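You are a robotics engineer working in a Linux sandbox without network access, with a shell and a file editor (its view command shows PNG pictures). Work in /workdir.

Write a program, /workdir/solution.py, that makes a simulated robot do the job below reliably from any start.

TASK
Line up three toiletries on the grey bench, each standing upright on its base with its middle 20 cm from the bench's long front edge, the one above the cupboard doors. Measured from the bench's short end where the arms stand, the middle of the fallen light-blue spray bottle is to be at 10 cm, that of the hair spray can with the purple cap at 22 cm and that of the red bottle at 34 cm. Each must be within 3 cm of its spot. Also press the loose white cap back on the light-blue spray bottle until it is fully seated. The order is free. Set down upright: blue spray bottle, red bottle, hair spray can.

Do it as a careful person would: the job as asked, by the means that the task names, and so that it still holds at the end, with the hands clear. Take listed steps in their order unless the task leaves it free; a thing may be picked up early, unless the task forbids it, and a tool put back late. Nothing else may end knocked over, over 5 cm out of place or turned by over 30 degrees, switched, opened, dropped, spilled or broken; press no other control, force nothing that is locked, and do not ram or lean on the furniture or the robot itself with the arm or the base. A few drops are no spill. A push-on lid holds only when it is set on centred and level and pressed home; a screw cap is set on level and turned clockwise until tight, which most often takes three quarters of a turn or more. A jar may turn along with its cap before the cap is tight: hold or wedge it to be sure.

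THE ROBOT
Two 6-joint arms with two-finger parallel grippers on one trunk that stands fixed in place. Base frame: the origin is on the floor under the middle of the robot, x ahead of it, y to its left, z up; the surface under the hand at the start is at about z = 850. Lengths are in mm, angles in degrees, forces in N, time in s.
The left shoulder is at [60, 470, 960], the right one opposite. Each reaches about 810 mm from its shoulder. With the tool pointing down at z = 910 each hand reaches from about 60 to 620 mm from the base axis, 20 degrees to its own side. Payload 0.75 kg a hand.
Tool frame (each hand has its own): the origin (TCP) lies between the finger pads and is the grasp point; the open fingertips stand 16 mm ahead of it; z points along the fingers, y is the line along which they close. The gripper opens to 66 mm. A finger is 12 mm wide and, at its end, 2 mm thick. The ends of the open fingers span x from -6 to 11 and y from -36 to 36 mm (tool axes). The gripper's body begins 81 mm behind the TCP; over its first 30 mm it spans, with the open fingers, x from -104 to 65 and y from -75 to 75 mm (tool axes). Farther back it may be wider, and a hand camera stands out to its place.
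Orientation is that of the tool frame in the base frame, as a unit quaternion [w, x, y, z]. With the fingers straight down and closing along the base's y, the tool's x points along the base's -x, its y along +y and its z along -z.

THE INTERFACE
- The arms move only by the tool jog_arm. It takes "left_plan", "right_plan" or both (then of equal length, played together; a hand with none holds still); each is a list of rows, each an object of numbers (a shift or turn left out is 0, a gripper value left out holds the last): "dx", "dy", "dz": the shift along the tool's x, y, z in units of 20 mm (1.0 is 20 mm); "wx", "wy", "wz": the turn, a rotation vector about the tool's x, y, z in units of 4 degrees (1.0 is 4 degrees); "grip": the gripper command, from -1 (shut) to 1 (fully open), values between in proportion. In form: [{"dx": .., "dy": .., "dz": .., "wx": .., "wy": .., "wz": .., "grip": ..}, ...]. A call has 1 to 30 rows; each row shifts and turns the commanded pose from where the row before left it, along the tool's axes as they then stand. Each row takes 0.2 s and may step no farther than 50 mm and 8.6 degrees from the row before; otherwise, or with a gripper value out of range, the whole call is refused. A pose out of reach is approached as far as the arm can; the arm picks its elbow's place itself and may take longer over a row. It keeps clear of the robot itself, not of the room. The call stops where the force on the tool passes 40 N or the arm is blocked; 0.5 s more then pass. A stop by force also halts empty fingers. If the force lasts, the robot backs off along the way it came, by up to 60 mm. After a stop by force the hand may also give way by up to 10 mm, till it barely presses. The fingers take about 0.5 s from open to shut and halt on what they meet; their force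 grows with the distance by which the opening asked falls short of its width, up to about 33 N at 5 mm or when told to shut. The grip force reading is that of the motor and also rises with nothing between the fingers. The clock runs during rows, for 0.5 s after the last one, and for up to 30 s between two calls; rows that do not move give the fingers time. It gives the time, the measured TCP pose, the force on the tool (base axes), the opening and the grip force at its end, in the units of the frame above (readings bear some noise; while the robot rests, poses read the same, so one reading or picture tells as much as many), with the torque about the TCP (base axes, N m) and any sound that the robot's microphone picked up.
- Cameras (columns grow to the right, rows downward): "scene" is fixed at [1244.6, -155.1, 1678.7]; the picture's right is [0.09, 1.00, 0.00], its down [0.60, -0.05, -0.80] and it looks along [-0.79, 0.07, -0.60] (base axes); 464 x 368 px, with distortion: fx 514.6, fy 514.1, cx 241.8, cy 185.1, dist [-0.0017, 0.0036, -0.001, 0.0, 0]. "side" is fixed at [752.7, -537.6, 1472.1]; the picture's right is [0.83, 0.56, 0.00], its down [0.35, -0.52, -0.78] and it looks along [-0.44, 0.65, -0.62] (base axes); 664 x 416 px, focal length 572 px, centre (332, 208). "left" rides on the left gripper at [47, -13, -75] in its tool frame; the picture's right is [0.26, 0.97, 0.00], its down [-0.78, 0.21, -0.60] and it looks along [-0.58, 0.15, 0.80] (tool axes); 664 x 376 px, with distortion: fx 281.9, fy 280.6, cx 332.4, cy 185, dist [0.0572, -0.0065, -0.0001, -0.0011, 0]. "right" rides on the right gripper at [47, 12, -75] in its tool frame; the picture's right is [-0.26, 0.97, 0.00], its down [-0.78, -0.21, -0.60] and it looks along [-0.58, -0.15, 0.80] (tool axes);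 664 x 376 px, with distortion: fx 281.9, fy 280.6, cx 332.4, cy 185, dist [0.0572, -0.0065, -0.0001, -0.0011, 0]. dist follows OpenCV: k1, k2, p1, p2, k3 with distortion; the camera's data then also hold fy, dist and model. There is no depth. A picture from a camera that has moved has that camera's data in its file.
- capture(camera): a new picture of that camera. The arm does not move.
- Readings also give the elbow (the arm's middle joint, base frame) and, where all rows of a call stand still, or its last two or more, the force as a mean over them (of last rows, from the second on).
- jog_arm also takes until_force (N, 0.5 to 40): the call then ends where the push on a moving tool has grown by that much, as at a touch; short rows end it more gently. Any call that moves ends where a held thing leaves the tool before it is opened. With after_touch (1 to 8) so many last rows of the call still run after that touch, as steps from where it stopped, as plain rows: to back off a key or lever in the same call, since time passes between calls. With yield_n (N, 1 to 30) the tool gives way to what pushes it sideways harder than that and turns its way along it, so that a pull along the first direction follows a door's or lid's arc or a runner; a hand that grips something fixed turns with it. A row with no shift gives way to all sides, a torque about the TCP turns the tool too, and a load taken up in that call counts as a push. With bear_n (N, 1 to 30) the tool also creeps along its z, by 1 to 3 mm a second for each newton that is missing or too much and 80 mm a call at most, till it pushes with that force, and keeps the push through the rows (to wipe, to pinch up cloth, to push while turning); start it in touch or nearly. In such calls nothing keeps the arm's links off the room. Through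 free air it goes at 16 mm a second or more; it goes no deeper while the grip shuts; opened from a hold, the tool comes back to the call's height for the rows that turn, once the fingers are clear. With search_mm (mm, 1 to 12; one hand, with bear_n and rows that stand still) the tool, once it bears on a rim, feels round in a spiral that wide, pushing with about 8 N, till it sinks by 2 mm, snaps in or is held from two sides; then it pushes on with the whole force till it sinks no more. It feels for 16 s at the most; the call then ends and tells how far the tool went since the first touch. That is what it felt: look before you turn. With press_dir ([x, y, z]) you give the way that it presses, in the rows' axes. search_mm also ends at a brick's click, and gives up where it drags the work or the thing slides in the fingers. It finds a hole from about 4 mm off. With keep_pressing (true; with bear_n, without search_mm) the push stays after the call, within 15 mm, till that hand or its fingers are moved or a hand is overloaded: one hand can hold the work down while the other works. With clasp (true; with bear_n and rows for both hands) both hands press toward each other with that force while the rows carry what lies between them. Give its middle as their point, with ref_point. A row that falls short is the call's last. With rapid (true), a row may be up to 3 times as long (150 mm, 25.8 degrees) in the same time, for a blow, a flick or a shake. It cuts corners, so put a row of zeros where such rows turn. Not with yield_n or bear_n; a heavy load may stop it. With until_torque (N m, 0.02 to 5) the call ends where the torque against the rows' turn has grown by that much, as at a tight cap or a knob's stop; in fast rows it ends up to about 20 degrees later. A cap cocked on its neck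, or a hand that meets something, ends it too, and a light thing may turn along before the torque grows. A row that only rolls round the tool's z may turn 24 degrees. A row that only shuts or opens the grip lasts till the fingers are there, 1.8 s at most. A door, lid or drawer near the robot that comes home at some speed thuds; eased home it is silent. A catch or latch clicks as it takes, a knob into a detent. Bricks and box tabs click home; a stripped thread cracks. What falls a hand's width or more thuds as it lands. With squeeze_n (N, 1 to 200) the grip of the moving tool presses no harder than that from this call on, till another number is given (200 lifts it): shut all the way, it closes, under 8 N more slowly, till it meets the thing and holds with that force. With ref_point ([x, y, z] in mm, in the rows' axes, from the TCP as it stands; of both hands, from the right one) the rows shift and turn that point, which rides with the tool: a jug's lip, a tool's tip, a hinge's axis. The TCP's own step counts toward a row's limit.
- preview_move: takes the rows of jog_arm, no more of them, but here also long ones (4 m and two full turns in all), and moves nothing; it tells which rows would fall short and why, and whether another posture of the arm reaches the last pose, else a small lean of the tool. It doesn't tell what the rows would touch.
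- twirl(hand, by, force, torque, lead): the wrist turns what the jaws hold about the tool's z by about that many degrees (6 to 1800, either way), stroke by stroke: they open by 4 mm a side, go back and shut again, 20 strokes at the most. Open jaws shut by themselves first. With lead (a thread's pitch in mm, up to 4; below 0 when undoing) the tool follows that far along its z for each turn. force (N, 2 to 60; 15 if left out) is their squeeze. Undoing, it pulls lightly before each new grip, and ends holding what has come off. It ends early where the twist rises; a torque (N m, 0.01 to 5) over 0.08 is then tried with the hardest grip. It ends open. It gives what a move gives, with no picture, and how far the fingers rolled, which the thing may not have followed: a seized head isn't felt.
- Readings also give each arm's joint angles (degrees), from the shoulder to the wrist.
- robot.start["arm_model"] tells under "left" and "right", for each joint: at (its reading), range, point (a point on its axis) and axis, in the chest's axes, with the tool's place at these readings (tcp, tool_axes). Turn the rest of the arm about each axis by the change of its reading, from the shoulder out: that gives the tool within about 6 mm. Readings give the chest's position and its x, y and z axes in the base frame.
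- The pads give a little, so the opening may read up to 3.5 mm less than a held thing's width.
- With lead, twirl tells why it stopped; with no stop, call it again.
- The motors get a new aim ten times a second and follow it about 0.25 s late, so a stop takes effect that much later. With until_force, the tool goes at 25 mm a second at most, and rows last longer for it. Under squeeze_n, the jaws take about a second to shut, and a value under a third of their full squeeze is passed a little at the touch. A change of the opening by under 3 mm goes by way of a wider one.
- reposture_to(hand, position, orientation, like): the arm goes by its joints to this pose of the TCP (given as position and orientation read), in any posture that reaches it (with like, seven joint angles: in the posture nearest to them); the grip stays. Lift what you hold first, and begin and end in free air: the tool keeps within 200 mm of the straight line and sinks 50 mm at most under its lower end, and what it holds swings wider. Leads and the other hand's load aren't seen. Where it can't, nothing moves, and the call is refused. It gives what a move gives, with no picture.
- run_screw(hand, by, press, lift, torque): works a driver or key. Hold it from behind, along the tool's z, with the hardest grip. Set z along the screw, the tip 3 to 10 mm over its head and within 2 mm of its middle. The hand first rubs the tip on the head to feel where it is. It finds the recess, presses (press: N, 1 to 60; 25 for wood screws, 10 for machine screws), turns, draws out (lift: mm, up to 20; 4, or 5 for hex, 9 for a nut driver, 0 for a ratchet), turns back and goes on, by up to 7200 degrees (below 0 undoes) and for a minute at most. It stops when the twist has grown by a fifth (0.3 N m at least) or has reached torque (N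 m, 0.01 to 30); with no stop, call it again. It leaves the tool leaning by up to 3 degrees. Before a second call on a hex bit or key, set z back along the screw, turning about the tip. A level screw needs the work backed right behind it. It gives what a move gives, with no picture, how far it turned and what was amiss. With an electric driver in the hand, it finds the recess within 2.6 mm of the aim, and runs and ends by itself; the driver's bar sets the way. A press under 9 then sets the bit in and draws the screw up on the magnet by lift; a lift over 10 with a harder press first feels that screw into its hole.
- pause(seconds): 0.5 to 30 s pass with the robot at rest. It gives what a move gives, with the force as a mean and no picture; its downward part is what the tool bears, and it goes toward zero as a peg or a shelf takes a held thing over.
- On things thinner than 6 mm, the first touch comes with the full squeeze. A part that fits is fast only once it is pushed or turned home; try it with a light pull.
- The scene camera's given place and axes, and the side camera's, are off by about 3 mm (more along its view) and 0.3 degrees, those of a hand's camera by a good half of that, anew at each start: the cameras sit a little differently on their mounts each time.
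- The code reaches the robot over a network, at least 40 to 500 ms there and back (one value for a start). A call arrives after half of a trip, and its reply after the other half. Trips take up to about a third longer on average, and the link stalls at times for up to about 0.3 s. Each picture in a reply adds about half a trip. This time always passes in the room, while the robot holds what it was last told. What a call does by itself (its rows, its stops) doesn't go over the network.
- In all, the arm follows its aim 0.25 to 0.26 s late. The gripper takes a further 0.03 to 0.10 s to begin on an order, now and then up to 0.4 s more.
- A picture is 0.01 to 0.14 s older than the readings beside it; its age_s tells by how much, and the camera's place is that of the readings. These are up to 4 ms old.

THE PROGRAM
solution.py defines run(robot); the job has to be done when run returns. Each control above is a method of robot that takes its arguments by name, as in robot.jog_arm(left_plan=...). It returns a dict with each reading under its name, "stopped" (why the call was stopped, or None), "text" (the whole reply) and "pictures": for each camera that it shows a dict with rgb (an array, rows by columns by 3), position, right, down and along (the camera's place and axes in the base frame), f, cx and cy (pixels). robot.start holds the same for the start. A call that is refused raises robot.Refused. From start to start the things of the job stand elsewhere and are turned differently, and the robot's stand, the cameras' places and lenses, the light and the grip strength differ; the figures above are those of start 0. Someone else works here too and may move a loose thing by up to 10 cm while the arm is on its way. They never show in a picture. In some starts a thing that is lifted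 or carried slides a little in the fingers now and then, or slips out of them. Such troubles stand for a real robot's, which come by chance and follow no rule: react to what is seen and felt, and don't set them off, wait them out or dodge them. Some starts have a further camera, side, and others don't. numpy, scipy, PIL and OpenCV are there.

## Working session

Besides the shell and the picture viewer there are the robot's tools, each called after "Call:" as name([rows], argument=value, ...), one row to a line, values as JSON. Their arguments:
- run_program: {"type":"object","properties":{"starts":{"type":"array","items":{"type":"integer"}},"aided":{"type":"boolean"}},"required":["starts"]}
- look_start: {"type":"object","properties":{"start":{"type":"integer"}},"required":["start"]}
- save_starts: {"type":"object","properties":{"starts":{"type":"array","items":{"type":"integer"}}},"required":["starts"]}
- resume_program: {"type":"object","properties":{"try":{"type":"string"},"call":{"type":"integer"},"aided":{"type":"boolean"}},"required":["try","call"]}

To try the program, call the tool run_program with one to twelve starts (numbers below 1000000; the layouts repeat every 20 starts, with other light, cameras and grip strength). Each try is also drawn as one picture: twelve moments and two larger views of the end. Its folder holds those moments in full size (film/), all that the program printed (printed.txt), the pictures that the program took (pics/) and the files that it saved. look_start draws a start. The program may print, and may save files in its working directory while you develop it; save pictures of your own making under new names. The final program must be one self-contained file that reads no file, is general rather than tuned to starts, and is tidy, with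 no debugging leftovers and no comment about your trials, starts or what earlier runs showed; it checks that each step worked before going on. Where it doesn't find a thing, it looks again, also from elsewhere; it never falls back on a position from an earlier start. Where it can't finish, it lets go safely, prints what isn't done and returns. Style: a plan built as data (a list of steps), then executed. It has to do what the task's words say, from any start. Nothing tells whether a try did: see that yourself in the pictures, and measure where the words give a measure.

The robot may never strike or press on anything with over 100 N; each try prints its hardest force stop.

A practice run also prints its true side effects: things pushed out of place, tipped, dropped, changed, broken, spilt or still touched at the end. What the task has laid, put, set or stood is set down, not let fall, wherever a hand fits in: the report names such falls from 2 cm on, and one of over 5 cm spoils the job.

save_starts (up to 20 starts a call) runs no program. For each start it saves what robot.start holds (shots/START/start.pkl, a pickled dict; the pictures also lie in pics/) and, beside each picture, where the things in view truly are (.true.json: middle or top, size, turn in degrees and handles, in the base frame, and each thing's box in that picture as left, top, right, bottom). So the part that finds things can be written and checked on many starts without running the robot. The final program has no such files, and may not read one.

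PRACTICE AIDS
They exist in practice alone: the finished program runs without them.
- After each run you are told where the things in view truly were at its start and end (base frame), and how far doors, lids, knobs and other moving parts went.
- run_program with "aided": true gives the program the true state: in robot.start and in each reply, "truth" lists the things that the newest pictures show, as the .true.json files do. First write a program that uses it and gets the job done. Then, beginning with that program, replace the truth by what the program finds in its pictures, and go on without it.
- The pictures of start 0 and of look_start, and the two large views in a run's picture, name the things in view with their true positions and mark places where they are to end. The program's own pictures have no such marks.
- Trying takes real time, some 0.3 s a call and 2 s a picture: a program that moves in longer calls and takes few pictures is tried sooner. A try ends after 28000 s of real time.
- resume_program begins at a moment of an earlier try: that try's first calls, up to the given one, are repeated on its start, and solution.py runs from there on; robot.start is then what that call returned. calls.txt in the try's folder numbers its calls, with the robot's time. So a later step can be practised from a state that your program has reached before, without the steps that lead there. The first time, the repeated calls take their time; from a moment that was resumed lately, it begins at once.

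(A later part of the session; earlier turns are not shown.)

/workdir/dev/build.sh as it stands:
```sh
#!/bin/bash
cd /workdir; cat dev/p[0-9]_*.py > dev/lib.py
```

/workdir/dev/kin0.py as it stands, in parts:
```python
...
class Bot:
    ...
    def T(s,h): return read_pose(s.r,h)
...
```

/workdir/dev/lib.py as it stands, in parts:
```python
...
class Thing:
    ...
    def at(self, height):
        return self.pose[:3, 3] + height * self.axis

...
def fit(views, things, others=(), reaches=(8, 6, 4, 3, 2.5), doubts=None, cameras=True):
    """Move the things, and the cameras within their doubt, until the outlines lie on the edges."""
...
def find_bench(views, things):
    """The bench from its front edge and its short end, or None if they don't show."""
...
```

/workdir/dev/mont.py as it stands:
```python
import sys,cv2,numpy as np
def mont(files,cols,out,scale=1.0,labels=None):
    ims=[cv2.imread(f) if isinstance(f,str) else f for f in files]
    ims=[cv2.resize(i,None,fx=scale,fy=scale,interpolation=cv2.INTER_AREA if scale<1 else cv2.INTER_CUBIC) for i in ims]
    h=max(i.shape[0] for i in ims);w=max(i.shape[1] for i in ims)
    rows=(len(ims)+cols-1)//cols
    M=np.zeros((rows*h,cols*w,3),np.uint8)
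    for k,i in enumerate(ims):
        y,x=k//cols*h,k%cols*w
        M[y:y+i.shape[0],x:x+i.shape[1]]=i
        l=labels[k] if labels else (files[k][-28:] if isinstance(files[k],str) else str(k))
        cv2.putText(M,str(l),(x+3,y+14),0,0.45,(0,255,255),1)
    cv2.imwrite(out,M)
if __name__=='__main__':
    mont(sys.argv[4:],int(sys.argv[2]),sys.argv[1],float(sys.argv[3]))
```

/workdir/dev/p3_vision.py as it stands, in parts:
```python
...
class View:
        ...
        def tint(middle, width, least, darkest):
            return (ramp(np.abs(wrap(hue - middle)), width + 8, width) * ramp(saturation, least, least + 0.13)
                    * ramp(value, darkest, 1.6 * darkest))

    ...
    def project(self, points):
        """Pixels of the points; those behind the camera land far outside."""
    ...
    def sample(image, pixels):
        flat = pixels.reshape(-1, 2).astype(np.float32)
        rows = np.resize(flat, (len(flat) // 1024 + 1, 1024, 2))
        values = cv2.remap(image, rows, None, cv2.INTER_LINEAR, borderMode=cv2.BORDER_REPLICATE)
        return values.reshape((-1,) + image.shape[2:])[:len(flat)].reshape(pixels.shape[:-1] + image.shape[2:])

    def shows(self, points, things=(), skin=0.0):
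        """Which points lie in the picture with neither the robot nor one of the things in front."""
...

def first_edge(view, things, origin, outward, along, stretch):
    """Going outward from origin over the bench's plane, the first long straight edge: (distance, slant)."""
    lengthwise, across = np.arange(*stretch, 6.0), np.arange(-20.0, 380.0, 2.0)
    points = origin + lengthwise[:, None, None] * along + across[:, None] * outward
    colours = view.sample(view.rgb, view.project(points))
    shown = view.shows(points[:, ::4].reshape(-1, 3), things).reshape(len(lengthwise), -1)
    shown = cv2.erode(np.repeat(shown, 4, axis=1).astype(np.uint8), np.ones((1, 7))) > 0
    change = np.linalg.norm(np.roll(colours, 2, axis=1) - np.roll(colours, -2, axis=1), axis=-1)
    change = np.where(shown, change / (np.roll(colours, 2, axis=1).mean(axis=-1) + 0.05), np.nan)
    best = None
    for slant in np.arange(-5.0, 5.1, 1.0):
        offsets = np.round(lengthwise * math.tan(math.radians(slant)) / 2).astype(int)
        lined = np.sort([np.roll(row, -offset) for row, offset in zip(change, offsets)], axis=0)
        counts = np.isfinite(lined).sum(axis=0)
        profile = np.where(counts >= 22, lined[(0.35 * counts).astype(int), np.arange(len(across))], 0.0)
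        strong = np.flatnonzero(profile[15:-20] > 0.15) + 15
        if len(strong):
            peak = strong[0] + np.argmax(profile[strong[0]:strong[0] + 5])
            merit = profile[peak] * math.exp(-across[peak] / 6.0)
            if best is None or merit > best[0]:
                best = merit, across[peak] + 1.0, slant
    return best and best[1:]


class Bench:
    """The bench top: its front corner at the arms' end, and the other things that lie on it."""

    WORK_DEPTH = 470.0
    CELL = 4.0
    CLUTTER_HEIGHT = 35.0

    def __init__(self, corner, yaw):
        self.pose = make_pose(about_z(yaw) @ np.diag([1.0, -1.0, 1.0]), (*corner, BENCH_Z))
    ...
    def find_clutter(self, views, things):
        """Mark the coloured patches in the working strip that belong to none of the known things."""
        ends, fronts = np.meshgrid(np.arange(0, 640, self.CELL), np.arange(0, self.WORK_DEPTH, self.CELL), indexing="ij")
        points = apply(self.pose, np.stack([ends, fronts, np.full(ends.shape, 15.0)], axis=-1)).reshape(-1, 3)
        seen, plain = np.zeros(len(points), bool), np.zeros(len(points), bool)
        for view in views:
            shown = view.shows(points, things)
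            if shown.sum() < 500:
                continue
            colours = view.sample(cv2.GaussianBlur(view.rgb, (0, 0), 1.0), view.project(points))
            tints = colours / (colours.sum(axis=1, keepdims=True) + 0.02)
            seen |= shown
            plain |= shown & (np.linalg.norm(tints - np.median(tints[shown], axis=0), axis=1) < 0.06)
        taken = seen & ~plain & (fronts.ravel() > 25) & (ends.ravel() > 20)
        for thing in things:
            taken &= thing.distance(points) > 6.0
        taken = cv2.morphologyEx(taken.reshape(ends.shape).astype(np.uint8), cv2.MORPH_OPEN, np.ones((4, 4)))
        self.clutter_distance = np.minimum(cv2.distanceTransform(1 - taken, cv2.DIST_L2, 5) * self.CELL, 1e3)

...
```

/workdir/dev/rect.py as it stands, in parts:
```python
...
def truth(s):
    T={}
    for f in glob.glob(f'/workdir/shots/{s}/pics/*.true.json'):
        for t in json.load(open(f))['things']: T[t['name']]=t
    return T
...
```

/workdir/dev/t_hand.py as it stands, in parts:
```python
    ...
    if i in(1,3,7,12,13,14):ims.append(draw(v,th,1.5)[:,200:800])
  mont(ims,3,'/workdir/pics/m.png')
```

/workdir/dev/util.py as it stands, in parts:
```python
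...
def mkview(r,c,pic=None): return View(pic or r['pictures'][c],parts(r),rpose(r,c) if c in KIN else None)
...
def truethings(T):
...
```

View /workdir/start0/pics/000_scene.png

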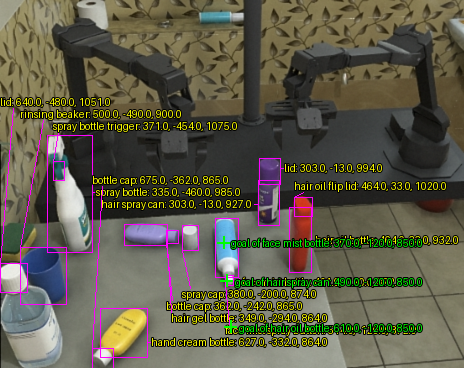

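View /workdir/start0/pics/000_side.png

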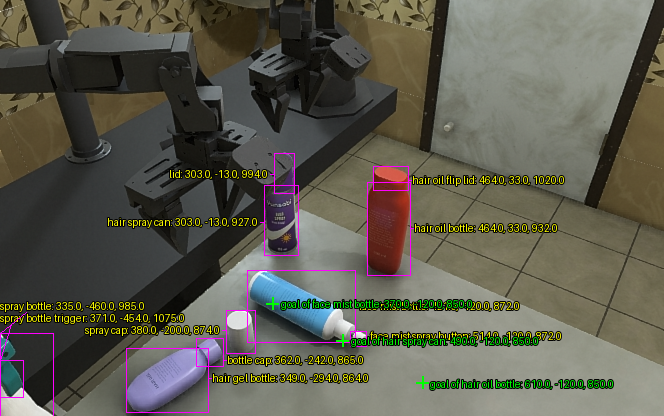

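```bash
cd /workdir && cat dev/t_bench.py dev/t_search.py dev/kin0.py dev/rect.py dev/summ.py; ls shots/0 shots/0/pics runs
```

```text
from util import *
for s in map(int,sys.argv[1:]):
    r=pickle.load(open(f'/workdir/shots/{s}/start.pkl','rb'));T=truth(s);x0,y0=T['bench front']['top'][0]-780,T['bench front']['top'][1]+128
    out='';t0=time.time()
    for c in('scene','side'):
        if c not in r['pictures']:continue
        v=mkview(r,c);th=list(truethings(T).values());fit([v],th,doubts=[np.array([.02,.02,.3,.4,.4,.3])]*4)
        B=find_bench([v],th)
        if B is None: out+=' | none';continue
        B.find_clutter([v],th)
        out+=' | %s yaw %.1f clutter %d gel %.0f'%(B.measure(np.array([x0+220,y0-200,850.]))[:2]-(220,200),heading(B.pose[:3,0]),(B.clutter_distance==0).sum(),B.distance(np.array([T['hair gel bottle']['centre']]))[0])
    print(s,out,'%.1f'%(time.time()-t0))
from util import *
cams=sys.argv[1].split(',')
for s in map(int,sys.argv[2:]):
    r=pickle.load(open(f'/workdir/shots/{s}/start.pkl','rb'));T=truethings(truth(s))
    V=[mkview(r,c) for c in cams if c in r['pictures']];th=the_things();t0=time.time();done=[];out=''
    for k in('red','can','spray','cap'):
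        th[k].pose,q=search(V,th[k],done)
        if th[k].pose is not None: done.append(th[k])
    fit(V,done)
    for k,t in th.items():
        if t.pose is None: out+=f' {k} NONE';continue
        e=t.middle-T[k].middle;a=(heading(t.pose[:3,0])-heading(T[k].pose[:3,0])+90)%180-90 if k=='red' else angle_between(t.axis,T[k].axis)
        out+=f' | {k} {e[0]:4.0f} {e[1]:4.0f} a{a:4.0f} q'+'/'.join('%.2f'%support(v,t,[o for o in done if o is not t])[0] for v in V)
    print(s,out,'%.1fs'%(time.time()-t0))
import math, pickle, time
import numpy as np
import cv2
from scipy.spatial.transform import Rotation
np.set_printoptions(precision=1, suppress=True, linewidth=200)
SIGN = {"right": 1.0, "left": -1.0}
LIM = np.array([[-175,175],[-104,70],[2,178],[-175,175],[-105,126],[-175,175]],float)
def rot(v): return Rotation.from_rotvec(np.radians(v)).as_matrix()
def rotvec(R): return np.degrees(Rotation.from_matrix(R).as_rotvec())
def rz(a):
    c,s=math.cos(math.radians(a)),math.sin(math.radians(a)); return np.array([[c,-s,0],[s,c,0],[0,0,1.]])
def ry(a):
    c,s=math.cos(math.radians(a)),math.sin(math.radians(a)); return np.array([[c,0,s],[0,1.,0],[-s,0,c]])
def pose(R,p):
    T=np.eye(4);T[:3,:3]=R;T[:3,3]=p;return T
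def aim(yaw,pitch,roll=0): return rz(yaw)@ry(90+pitch)@rz(roll)
def shoulder(h): return np.array([60,-470*SIGN[h],960.])
def fk(h,q):
    s=SIGN[h]
    R=rz(s*q[0])@ry(q[1]); e=shoulder(h)+R@[60,0,300]
    R=R@ry(q[2]); w=e+R@[0,0,300]
    R=R@rz(s*q[3])@ry(q[4])@rz(s*q[5])
    return pose(R,w+R@[0,0,200])
def ik(h,T,near):
    s=SIGN[h]; w=T[:3,3]-200*T[:3,2]-shoulder(h)
    a=math.hypot(60,300); d=np.linalg.norm(w)
    if d>a+300-0.5: return None
    q1=math.degrees(math.atan2(w[1],w[0])); off=math.degrees(math.atan2(60,300))
    lean=math.degrees(math.atan2(math.hypot(w[0],w[1]),w[2]))-math.degrees(math.acos((a*a+d*d-9e4)/(2*a*d)))
    bend=180-math.degrees(math.acos((a*a+9e4-d*d)/(600*a)))
    q2=lean-off;q3=bend+off
    M=(rz(q1)@ry(q2+q3)).T@T[:3,:3]
    q5=math.degrees(math.acos(np.clip(M[2,2],-1,1)));q4=math.degrees(math.atan2(M[1,2],M[0,2]));q6=math.degrees(math.atan2(M[2,1],-M[2,0]))
    wrap=lambda v:(v+180)%360-180
    c=[np.array([s*q1,q2,q3,s*q4,q5,s*q6]),np.array([s*q1,q2,q3,wrap(s*q4+180),-q5,wrap(s*q6+180)])]
    c=[q for q in c if np.all(q>=LIM[:,0]) and np.all(q<=LIM[:,1])]
    return min(c,key=lambda q:np.abs(q-near).sum()) if c else None
def read_pose(r,h):
    w,x,y,z=r[h+'_orientation']; return pose(Rotation.from_quat([x,y,z,w]).as_matrix(),r[h+'_position'])
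def read_q(r,h): return np.array(r[h+'_joint angles'])[[0,1,3,4,5,6]]
def row(A,B):
    D=np.linalg.inv(A)@B; v=rotvec(D[:3,:3])/4; t=D[:3,3]/20
    return dict(dx=t[0],dy=t[1],dz=t[2],wx=v[0],wy=v[1],wz=v[2])
def between(A,B,t): return pose(A[:3,:3]@rot(t*rotvec(A[:3,:3].T@B[:3,:3])),A[:3,3]+t*(B[:3,3]-A[:3,3]))
class Bot:
    def __init__(s,robot):
        s.robot=robot;s.r=robot.start;s.cmd={h:read_pose(s.r,h) for h in SIGN};s.log=[];s.pics=[]
    def jog(s,h,rows,**kw):
        rows=[{k:float(v) for k,v in r.items()} for r in rows]
        s.r=s.robot.jog_arm(**{h+'_plan':rows},**kw); s.keep('jog',h); return s.r
    def keep(s,what,h=None):
        s.log.append(dict(what=what,h=h,cmd={k:v.copy() for k,v in s.cmd.items()},**{k:v for k,v in s.r.items() if k!='pictures'}))
    def line(s,h,T,mm=25,deg=6,tail=1,**kw):
        A=s.cmd[h]; n=max(1,math.ceil(max(np.linalg.norm(T[:3,3]-A[:3,3])/mm,np.linalg.norm(rotvec(A[:3,:3].T@T[:3,:3]))/deg)))
        P=[between(A,T,i/n) for i in range(n+1)]
        return s.path(h,P,tail,**kw)
    def path(s,h,P,tail=1,**kw):
        rows=[row(a,b) for a,b in zip(P,P[1:])]+[{'dx':0}]*tail
        s.cmd[h]=P[-1]
        for i in range(0,len(rows),30):
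            s.jog(h,rows[i:i+30],**kw)
            if s.r['stopped']: print('STOP',s.r['stopped']);break
        return s.r
    def joint(s,h,T,near=None):
        q0=ik(h,s.cmd[h],read_q(s.r,h)); q0=read_q(s.r,h) if q0 is None else q0; q1=ik(h,T,q0 if near is None else near)
        if q1 is None: print('no ik');return
        n=2
        while True:
            P=[fk(h,q0+(q1-q0)*i/n) for i in range(n+1)]
            if all(np.linalg.norm(a[:3,3]-b[:3,3])<30 and np.linalg.norm(rotvec(a[:3,:3].T@b[:3,:3]))<7 for a,b in zip(P,P[1:])) and np.abs(q1-q0).max()/n<10:break
            n+=1
        P[0]=s.cmd[h]; return s.path(h,P)
    def grip(s,h,g,n=3,**kw): return s.jog(h,[{'grip':g}]*n,**kw)
    def T(s,h): return read_pose(s.r,h)
    def settle(s,h,goal,tol=1.0,n=5,verbose=False):
        for i in range(n):
            M=s.T(h); e=goal[:3,3]-M[:3,3]; w=rotvec(goal[:3,:3]@M[:3,:3].T)
            if verbose: print('   settle',e,w)
            if np.linalg.norm(e)<tol and np.linalg.norm(w)<tol*0.7:break
            C=s.cmd[h]; s.line(h,pose(rot(w)@C[:3,:3],C[:3,3]+e))
    def show(s,h,tag=''):
        M=s.T(h);C=s.cmd[h]
        print(tag,'t',s.r['clock'],'pos',M[:3,3],'err',M[:3,3]-C[:3,3],'rerr',rotvec(M[:3,:3]@C[:3,:3].T),'q',read_q(s.r,h),'F',np.array(s.r[h+'_force']),'open',s.r[h+'_opening'],s.r[h+'_grip_force'],s.r['stopped'] or '')
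    def cap(s,c):
        r=s.robot.capture(camera=c); s.pics.append((c,r)); return r
    def save(s):
        pickle.dump(dict(log=s.log,pics=s.pics),open('data.pkl','wb'))
def look(h,target,dist,yaw,pitch,roll=0):
    R=aim(yaw,pitch,roll); c=np.array([47,12*SIGN[h],-75.]); a=np.array([-0.58,-0.15*SIGN[h],0.80])
    return pose(R,np.array(target)-R@(c+a*dist))
import pickle,json,glob,numpy as np,cv2,sys
sys.path.insert(0,'dev')
from mont import mont
def proj(p,P):
    R=np.array([p['right'],p['down'],p['along']]);X=(P-p['position'])@R.T
    x,y=X[...,0]/X[...,2],X[...,1]/X[...,2]
    k=p.get('dist',np.zeros(5));r2=x*x+y*y;s=1+k[0]*r2+k[1]*r2*r2
    xd=x*s+2*k[2]*x*y+k[3]*(r2+2*x*x);yd=y*s+k[2]*(r2+2*y*y)+2*k[3]*x*y
    return np.stack([p['f']*xd+p['cx'],p.get('fy',p['f'])*yd+p['cy']],-1)
def truth(s):
    T={}
    for f in glob.glob(f'/workdir/shots/{s}/pics/*.true.json'):
        for t in json.load(open(f))['things']: T[t['name']]=t
    return T
def plane(p,o,u,v,ur,vr,k=4):
    a,b=np.meshgrid(np.arange(ur[0],ur[1],1/k),np.arange(vr[0],vr[1],1/k))
    m=proj(p,np.array(o)+a[...,None]*u+b[...,None]*v).astype(np.float32)
    im=cv2.remap(p['rgb'][...,::-1].copy(),m[...,0],m[...,1],cv2.INTER_CUBIC)
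    for t in range(int(np.ceil(ur[0]/10))*10,ur[1],10):
        x=int((t-ur[0])*k);cv2.line(im,(x,im.shape[0]-1),(x,im.shape[0]-(20 if t%50==0 else 8)),(0,255,255))
    for t in range(int(np.ceil(vr[0]/10))*10,vr[1],10):
        y=int((t-vr[0])*k);cv2.line(im,(0,y),(20 if t%50==0 else 8,y),(0,255,255))
    return im
if __name__=='__main__':
    ims=[]
    for s,c in[(15,'side'),(6,'scene'),(11,'scene'),(10,'scene'),(3,'side'),(0,'side')]:
        p=pickle.load(open(f'shots/{s}/start.pkl','rb'))['pictures'][c];o=np.array(truth(s)['face mist bottle']['centre'])-[81,0,0]
        u=np.array([1.,0,0]);v=np.cross(o+[81,0,0]-p['position'],u);v/=np.linalg.norm(v)
        ims.append(plane(p,o,u,v,(-15,195),(-35,35)))
    mont(ims,2,'pics/m.png')
import json,glob,pickle,sys,numpy as np
for s in map(int,sys.argv[1:]):
    d=pickle.load(open(f'shots/{s}/start.pkl','rb'))
    T={}
    for f in glob.glob(f'shots/{s}/pics/*.true.json'):
        for t in json.load(open(f))['things']:
            T[(t['name'],tuple(t.get('centre',t.get('top',()))))]=t
    print('==',s,list(d['pictures']),'L',d['left_position'],'R',d['right_position'],'chest',d['chest position'], 'scene',d['pictures']['scene']['position'],d['pictures']['scene']['f'], d['pictures']['scene']['rgb'].shape)
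    for k,t in sorted(T.items()):
        if t['name'] in('face mist bottle','hair oil bottle','hair spray can','spray cap','bench front') or 'top' in t:
            print('   ',t['name'],t.get('centre',t.get('top')),t.get('size'),t.get('yaw'),t.get('tilt'))
    print('    others:',[(t['name'],t.get('centre')[:2] if 'centre' in t else None) for k,t in sorted(T.items()) if 'size' in t and t['name'] not in('face mist bottle','hair oil bottle','hair spray can','spray cap','bench front','lid','bottle cap')])
runs:
002_start0
003_start0

shots/0:
pics
start.pkl

shots/0/pics:
000_left.json
000_left.png
000_left.true.json
000_right.json
000_right.png
000_right.true.json
000_scene.json
000_scene.png
000_scene.true.json
000_side.json
000_side.png
000_side.true.json
```

```bash
cd /workdir && mkdir -p pics && cat > dev/t_rect.py <<'E'
from util import *
ims=[]
cam=sys.argv[1]
for s in map(int,sys.argv[2:]):
    r=pickle.load(open(f'/workdir/shots/{s}/start.pkl','rb'));T=truth(s);x0,y0=T['bench front']['top'][0]-780,T['bench front']['top'][1]+128
    v=mkview(r,cam);th=list(truethings(T).values());fit([v],th,doubts=[np.array([.02,.02,.3,.4,.4,.3])]*4)
    X,Y=np.meshgrid(np.arange(150,800,2.),np.arange(-450,250,2.),indexing='ij')
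    P=np.stack([X,Y,np.full(X.shape,850.)],-1)
    im=(v.sample(v.rgb,v.project(P))[...,::-1]*255).astype(np.uint8).copy()
    sh=v.shows(P.reshape(-1,3),th).reshape(X.shape)
    im[~sh]=(im[~sh]*0.5+np.array([0,60,0])).astype(np.uint8)
    c=(int((y0+450)/2),int((x0-150)/2));cv2.drawMarker(im,c,(0,0,255),cv2.MARKER_CROSS,14)
    cv2.putText(im,str(s),(5,20),0,0.7,(0,255,255),2)
    ims.append(im)
mont(ims,5,'/workdir/pics/m.png')
E
export OMP_NUM_THREADS=1; bash dev/build.sh; cd dev; python3 t_rect.py scene $(seq 0 19)
```

```text
(no output)
```

View /workdir/pics/m.png

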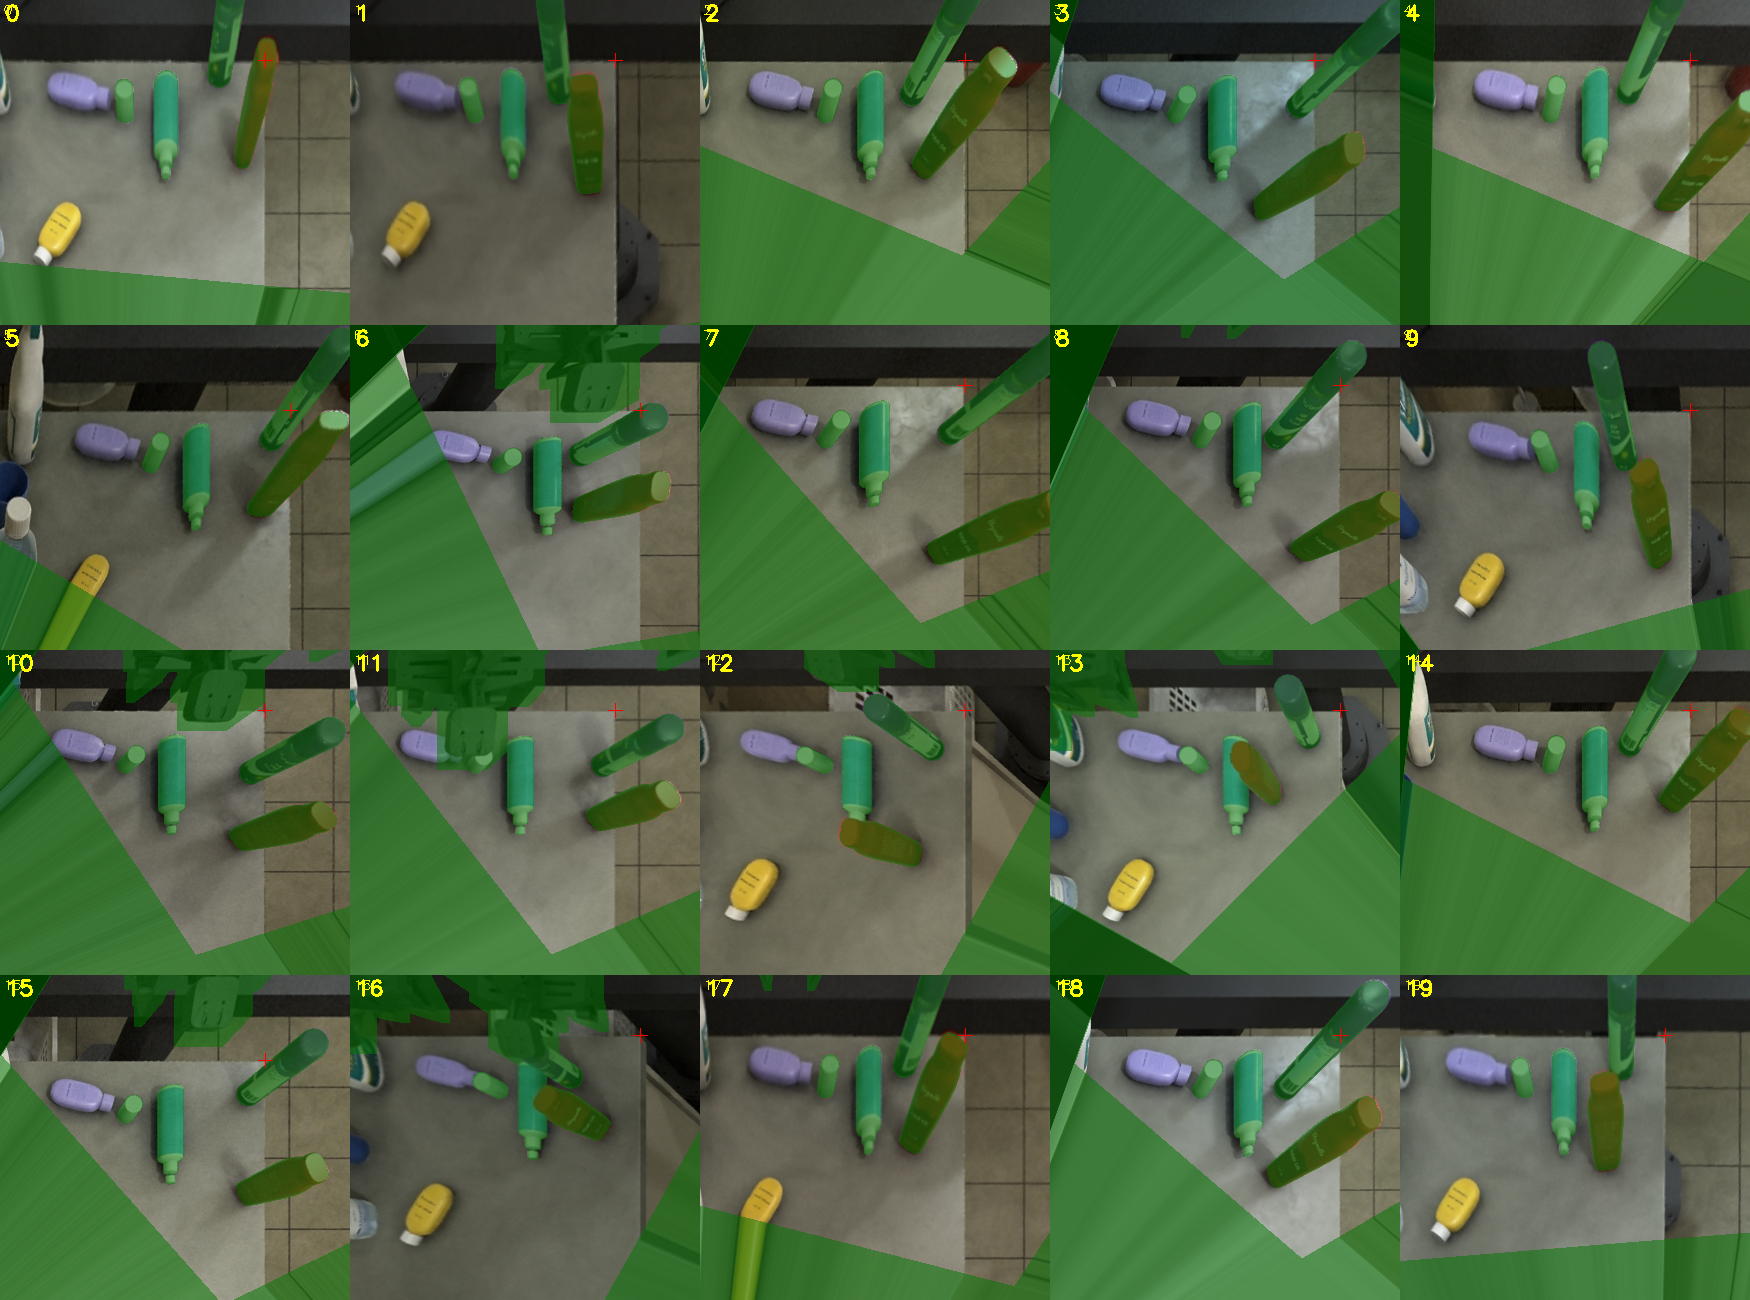

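```bash
cd /workdir && python3 - <<'E'
s=open('dev/p3_vision.py').read()
a=s.index('def first_edge'); b=s.index('class Bench')
s=s[:a]+'''def tints(colours):
    return colours / (colours.sum(axis=-1, keepdims=True) + 0.02)


def first_edge(view, things, origin, outward, along, stretch):
    """Going outward from origin past all the things, the first long straight edge: (distance, slant)."""
    outermost = max((end - origin) @ outward for t in things for end in (t.at(0.0), t.at(t.shape.height)))
    lengthwise, across = np.arange(*stretch, 5.0), outermost + np.arange(-24.0, 300.0, 1.0)
    points = origin + lengthwise[:, None, None] * along + across[:, None] * outward
    colours = cv2.blur(view.sample(view.rgb, view.project(points)), (3, 1))
    shown = view.shows(points[:, ::6].reshape(-1, 3), things).reshape(len(lengthwise), -1)
    shown = cv2.erode(np.repeat(shown, 6, axis=1).astype(np.uint8), np.ones((1, 13))) > 0
    if shown[:, :30].sum() < 100:
        return None
    grey = np.median(tints(colours[:, :30][shown[:, :30]]), axis=0)
    inner, outer = np.roll(colours, 3, axis=1), np.roll(colours, -3, axis=1)
    shown &= np.linalg.norm(tints(np.roll(colours, 10, axis=1)) - grey, axis=-1) < 0.06
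    change = np.where(shown, np.linalg.norm(inner - outer, axis=-1) / (inner.mean(axis=-1) + 0.05), np.nan)
    slants, lows, means = np.arange(-5.0, 5.1, 0.5), [], []
    for slant in slants:
        offsets = np.round(lengthwise * math.tan(math.radians(slant))).astype(int)
        lined = np.sort([np.roll(row, -offset) for row, offset in zip(change, offsets)], axis=0)
        counts = np.isfinite(lined).sum(axis=0)
        lows.append(np.where(counts >= 20, lined[(0.3 * counts).astype(int), np.arange(len(across))], 0.0))
        means.append(np.nansum(np.sqrt(lined), axis=0) / np.maximum(counts, 20) / (1 + (slant / 12.0) ** 2))
    strong = np.flatnonzero(np.max(lows, axis=0)[30:-30] > 0.14) + 30
    if not len(strong):
        return None
    nearby = np.array(means)[:, strong[0]:strong[0] + 12]
    turn, step = np.unravel_index(np.argmax(nearby), nearby.shape)
    return across[strong[0] + step], slants[turn]


'''+s[b:]
s=s.replace('''            colours = view.sample(cv2.GaussianBlur(view.rgb, (0, 0), 1.0), view.project(points))
            tints = colours / (colours.sum(axis=1, keepdims=True) + 0.02)
            seen |= shown
            plain |= shown & (np.linalg.norm(tints - np.median(tints[shown], axis=0), axis=1) < 0.06)''','''            tint = tints(view.sample(cv2.GaussianBlur(view.rgb, (0, 0), 1.0), view.project(points)))
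            seen |= shown
            plain |= shown & (np.linalg.norm(tint - np.median(tint[shown], axis=0), axis=1) < 0.06)''')
s=s.replace("np.minimum(cv2.distanceTransform(1 - taken, cv2.DIST_L2, 5) * self.CELL, 1e3)","np.minimum(cv2.distanceTransform(1 - taken, cv2.DIST_L2, 5), 250.0) * self.CELL")
open('dev/p3_vision.py','w').write(s)
E
export OMP_NUM_THREADS=1; bash dev/build.sh; cd dev; python3 t_bench.py $(seq 0 19)
```

```text
0  | [-1. -1.] yaw 0.0 clutter 855 gel 4 | [-1. -2.] yaw 0.0 clutter 401 gel 4 0.8
1  | [-1.  2.] yaw 0.0 clutter 1364 gel 4 | [0.1 0.8] yaw 0.0 clutter 765 gel 4 0.7
2  | [-2.2 -1.3] yaw 0.5 clutter 440 gel 4 | [-2.1  1.4] yaw 0.2 clutter 1259 gel 4 0.7
3  | [-1.9 -1.9] yaw 0.0 clutter 426 gel 4 | none 0.5
4  | [-1.  -2.1] yaw 0.0 clutter 459 gel 4 | [-0.9  7.9] yaw 0.0 clutter 1065 gel 4 0.7
5  | [-1. -1.] yaw 0.0 clutter 703 gel 4 | [-2.7  3.1] yaw 0.8 clutter 1439 gel 4 0.7
6  | [-1.9 -0.9] yaw 0.0 clutter 296 gel 4 | none 0.5
7  | [-1.9 -3. ] yaw 0.0 clutter 411 gel 4 | [-2.  1.] yaw 0.0 clutter 1447 gel 4 0.7
8  | [-2. -2.] yaw 0.0 clutter 407 gel 4 | [-0.9 -1. ] yaw 0.0 clutter 875 gel 4 0.7
9  | [-1.9  1. ] yaw 0.0 clutter 889 gel 4 | [86.  2.] yaw 0.0 clutter 1987 gel 4 0.8
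10  | [-0.9 -3. ] yaw 0.0 clutter 341 gel 4 | [-3.  3.] yaw 1.0 clutter 1291 gel 4 0.7
11  | [-1.3 -2.5] yaw 0.2 clutter 232 gel 4 | [-2.9  6. ] yaw 0.8 clutter 752 gel 4 0.7
12  | [-2.  0.] yaw 0.0 clutter 1250 gel 4 | [-1.9 -0.9] yaw 0.0 clutter 835 gel 4 0.8
13  | [45.7  6.4] yaw 0.8 clutter 765 gel 4 | [-1. -2.] yaw 0.0 clutter 627 gel 4 0.7
14  | [-1.1 -0.7] yaw 0.2 clutter 402 gel 4 | [-1. -1.] yaw 0.0 clutter 782 gel 4 0.7
15  | [-2. -1.] yaw 0.0 clutter 366 gel 4 | [-1.  1.] yaw 0.0 clutter 1329 gel 4 0.7
16  | [-1.9  0. ] yaw 0.0 clutter 1310 gel 4 | [-1. -2.] yaw 0.0 clutter 379 gel 4 0.7
17  | [ 0. -1.] yaw 0.0 clutter 782 gel 4 | [0.  4.9] yaw 0.0 clutter 1047 gel 4 0.7
18  | [-1.  -0.9] yaw 0.0 clutter 419 gel 4 | [-2.9  0. ] yaw 0.0 clutter 890 gel 4 0.7
19  | [-0.7 -0.6] yaw -0.5 clutter 864 gel 4 | [-1.1  1.3] yaw 0.2 clutter 1438 gel 4 0.7
```

```bash
cd /workdir && export OMP_NUM_THREADS=1; cd dev; sed 's|    strong = np.flatnonzero(np.max(lows|    DBG.append((across,np.max(lows,axis=0),np.max(means,axis=0),origin,outward))\n    strong = np.flatnonzero(np.max(lows|' lib.py > lib2.py; echo "DBG=[]" >> lib2.py; cat > t.py <<'E'
from util import *
import lib2
for s in range(20):
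    r=pickle.load(open(f'/workdir/shots/{s}/start.pkl','rb'));T=truth(s);x0,y0=T['bench front']['top'][0]-780,T['bench front']['top'][1]+128
    out=''
    for c in('scene','side'):
        v=mkview(r,c);th=list(truethings(T).values());fit([v],th,doubts=[np.array([.02,.02,.3,.4,.4,.3])]*4)
        lib2.DBG.clear();lib2.find_bench([v],th)
        for a,lo,me,o,d in lib2.DBG:
            t=(np.array([x0,y0,850])-o)@d
            ins=(a<t-10)&(np.arange(len(a))>=30);at=np.abs(a-t)<6
            out+=' | %.2f %.2f  %.2f %.2f'%(lo[ins].max() if ins.any() else 0,lo[at].max(),me[ins].max() if ins.any() else 0,me[at].max())
    print(s,out)
E
python3 t.py; rm lib2.py
```

```text
0  | 0.09 0.41  0.45 0.68 | 0.10 0.95  0.56 0.99 | 0.03 0.40  0.38 0.66 | 0.05 0.68  0.47 1.00
1  | 0.11 0.95  0.50 1.00 | 0.18 0.86  0.56 0.95 | 0.00 0.30  0.39 0.64 | 0.04 0.82  0.46 0.93
2  | 0.23 0.69  0.55 0.86 | 0.06 1.19  0.53 1.10 | 0.04 0.62  0.39 0.81 | 0.13 0.97  0.65 1.00
3  | 0.06 0.36  0.44 0.63 | 0.04 0.65  0.39 0.94 | 0.02 0.00  0.20 0.18
4  | 0.07 0.41  0.42 0.66 | 0.06 1.07  0.53 1.04 | 0.05 0.46  0.33 0.75 | 0.06 1.13  0.51 1.08
5  | 0.10 0.51  0.48 0.73 | 0.04 0.55  0.44 0.90 | 0.09 0.56  0.50 0.79 | 0.14 0.55  0.54 0.85
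6  | 0.04 0.29  0.38 0.59 | 0.07 0.36  0.55 0.80 | 0.02 0.00  0.20 0.00
7  | 0.04 0.24  0.35 0.55 | 0.06 0.69  0.43 0.96 | 0.04 0.53  0.34 0.74 | 0.06 0.64  0.45 0.82
8  | 0.04 0.34  0.36 0.63 | 0.07 0.64  0.46 0.97 | 0.17 0.50  0.50 0.73 | 0.08 1.01  0.50 1.02
9  | 0.04 0.70  0.43 0.90 | 0.03 0.80  0.43 0.98 | 0.03 0.54  0.38 0.75 | 0.06 0.11  0.27 0.59
10  | 0.11 0.30  0.43 0.57 | 0.09 0.82  0.58 1.04 | 0.14 0.59  0.38 0.83 | 0.05 0.50  0.36 0.81
11  | 0.13 0.26  0.43 0.57 | 0.03 0.32  0.24 0.64 | 0.00 0.87  0.16 0.95 | 0.04 0.23  0.29 0.61
12  | 0.04 0.51  0.33 0.73 | 0.05 0.27  0.42 0.68 | 0.04 0.42  0.35 0.70 | 0.08 1.20  0.53 1.11
13  | 0.02 0.94  0.20 0.99 | 0.03 0.12  0.25 0.56 | 0.03 0.20  0.29 0.48 | 0.03 0.49  0.36 0.82
14  | 0.11 0.45  0.46 0.68 | 0.05 0.73  0.45 0.97 | 0.09 0.26  0.37 0.54 | 0.04 0.72  0.45 0.93
15  | 0.04 0.25  0.38 0.57 | 0.07 0.41  0.45 0.84 | 0.04 0.55  0.40 0.76 | 0.08 0.72  0.45 0.86
16  | 0.03 0.46  0.33 0.70 | 0.04 0.21  0.39 0.64 | 0.05 0.27  0.38 0.55 | 0.05 0.68  0.41 0.89
17  | 0.05 0.35  0.39 0.64 | 0.06 0.91  0.49 0.96 | 0.06 0.59  0.37 0.78 | 0.05 0.92  0.50 0.97
18  | 0.07 0.43  0.43 0.67 | 0.06 0.64  0.40 0.95 | 0.03 0.71  0.42 0.87 | 0.09 1.20  0.54 1.11
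19  | 0.03 0.50  0.40 0.80 | 0.04 0.91  0.47 0.97 | 0.06 0.57  0.42 0.80 | 0.05 0.48  0.36 0.81
```

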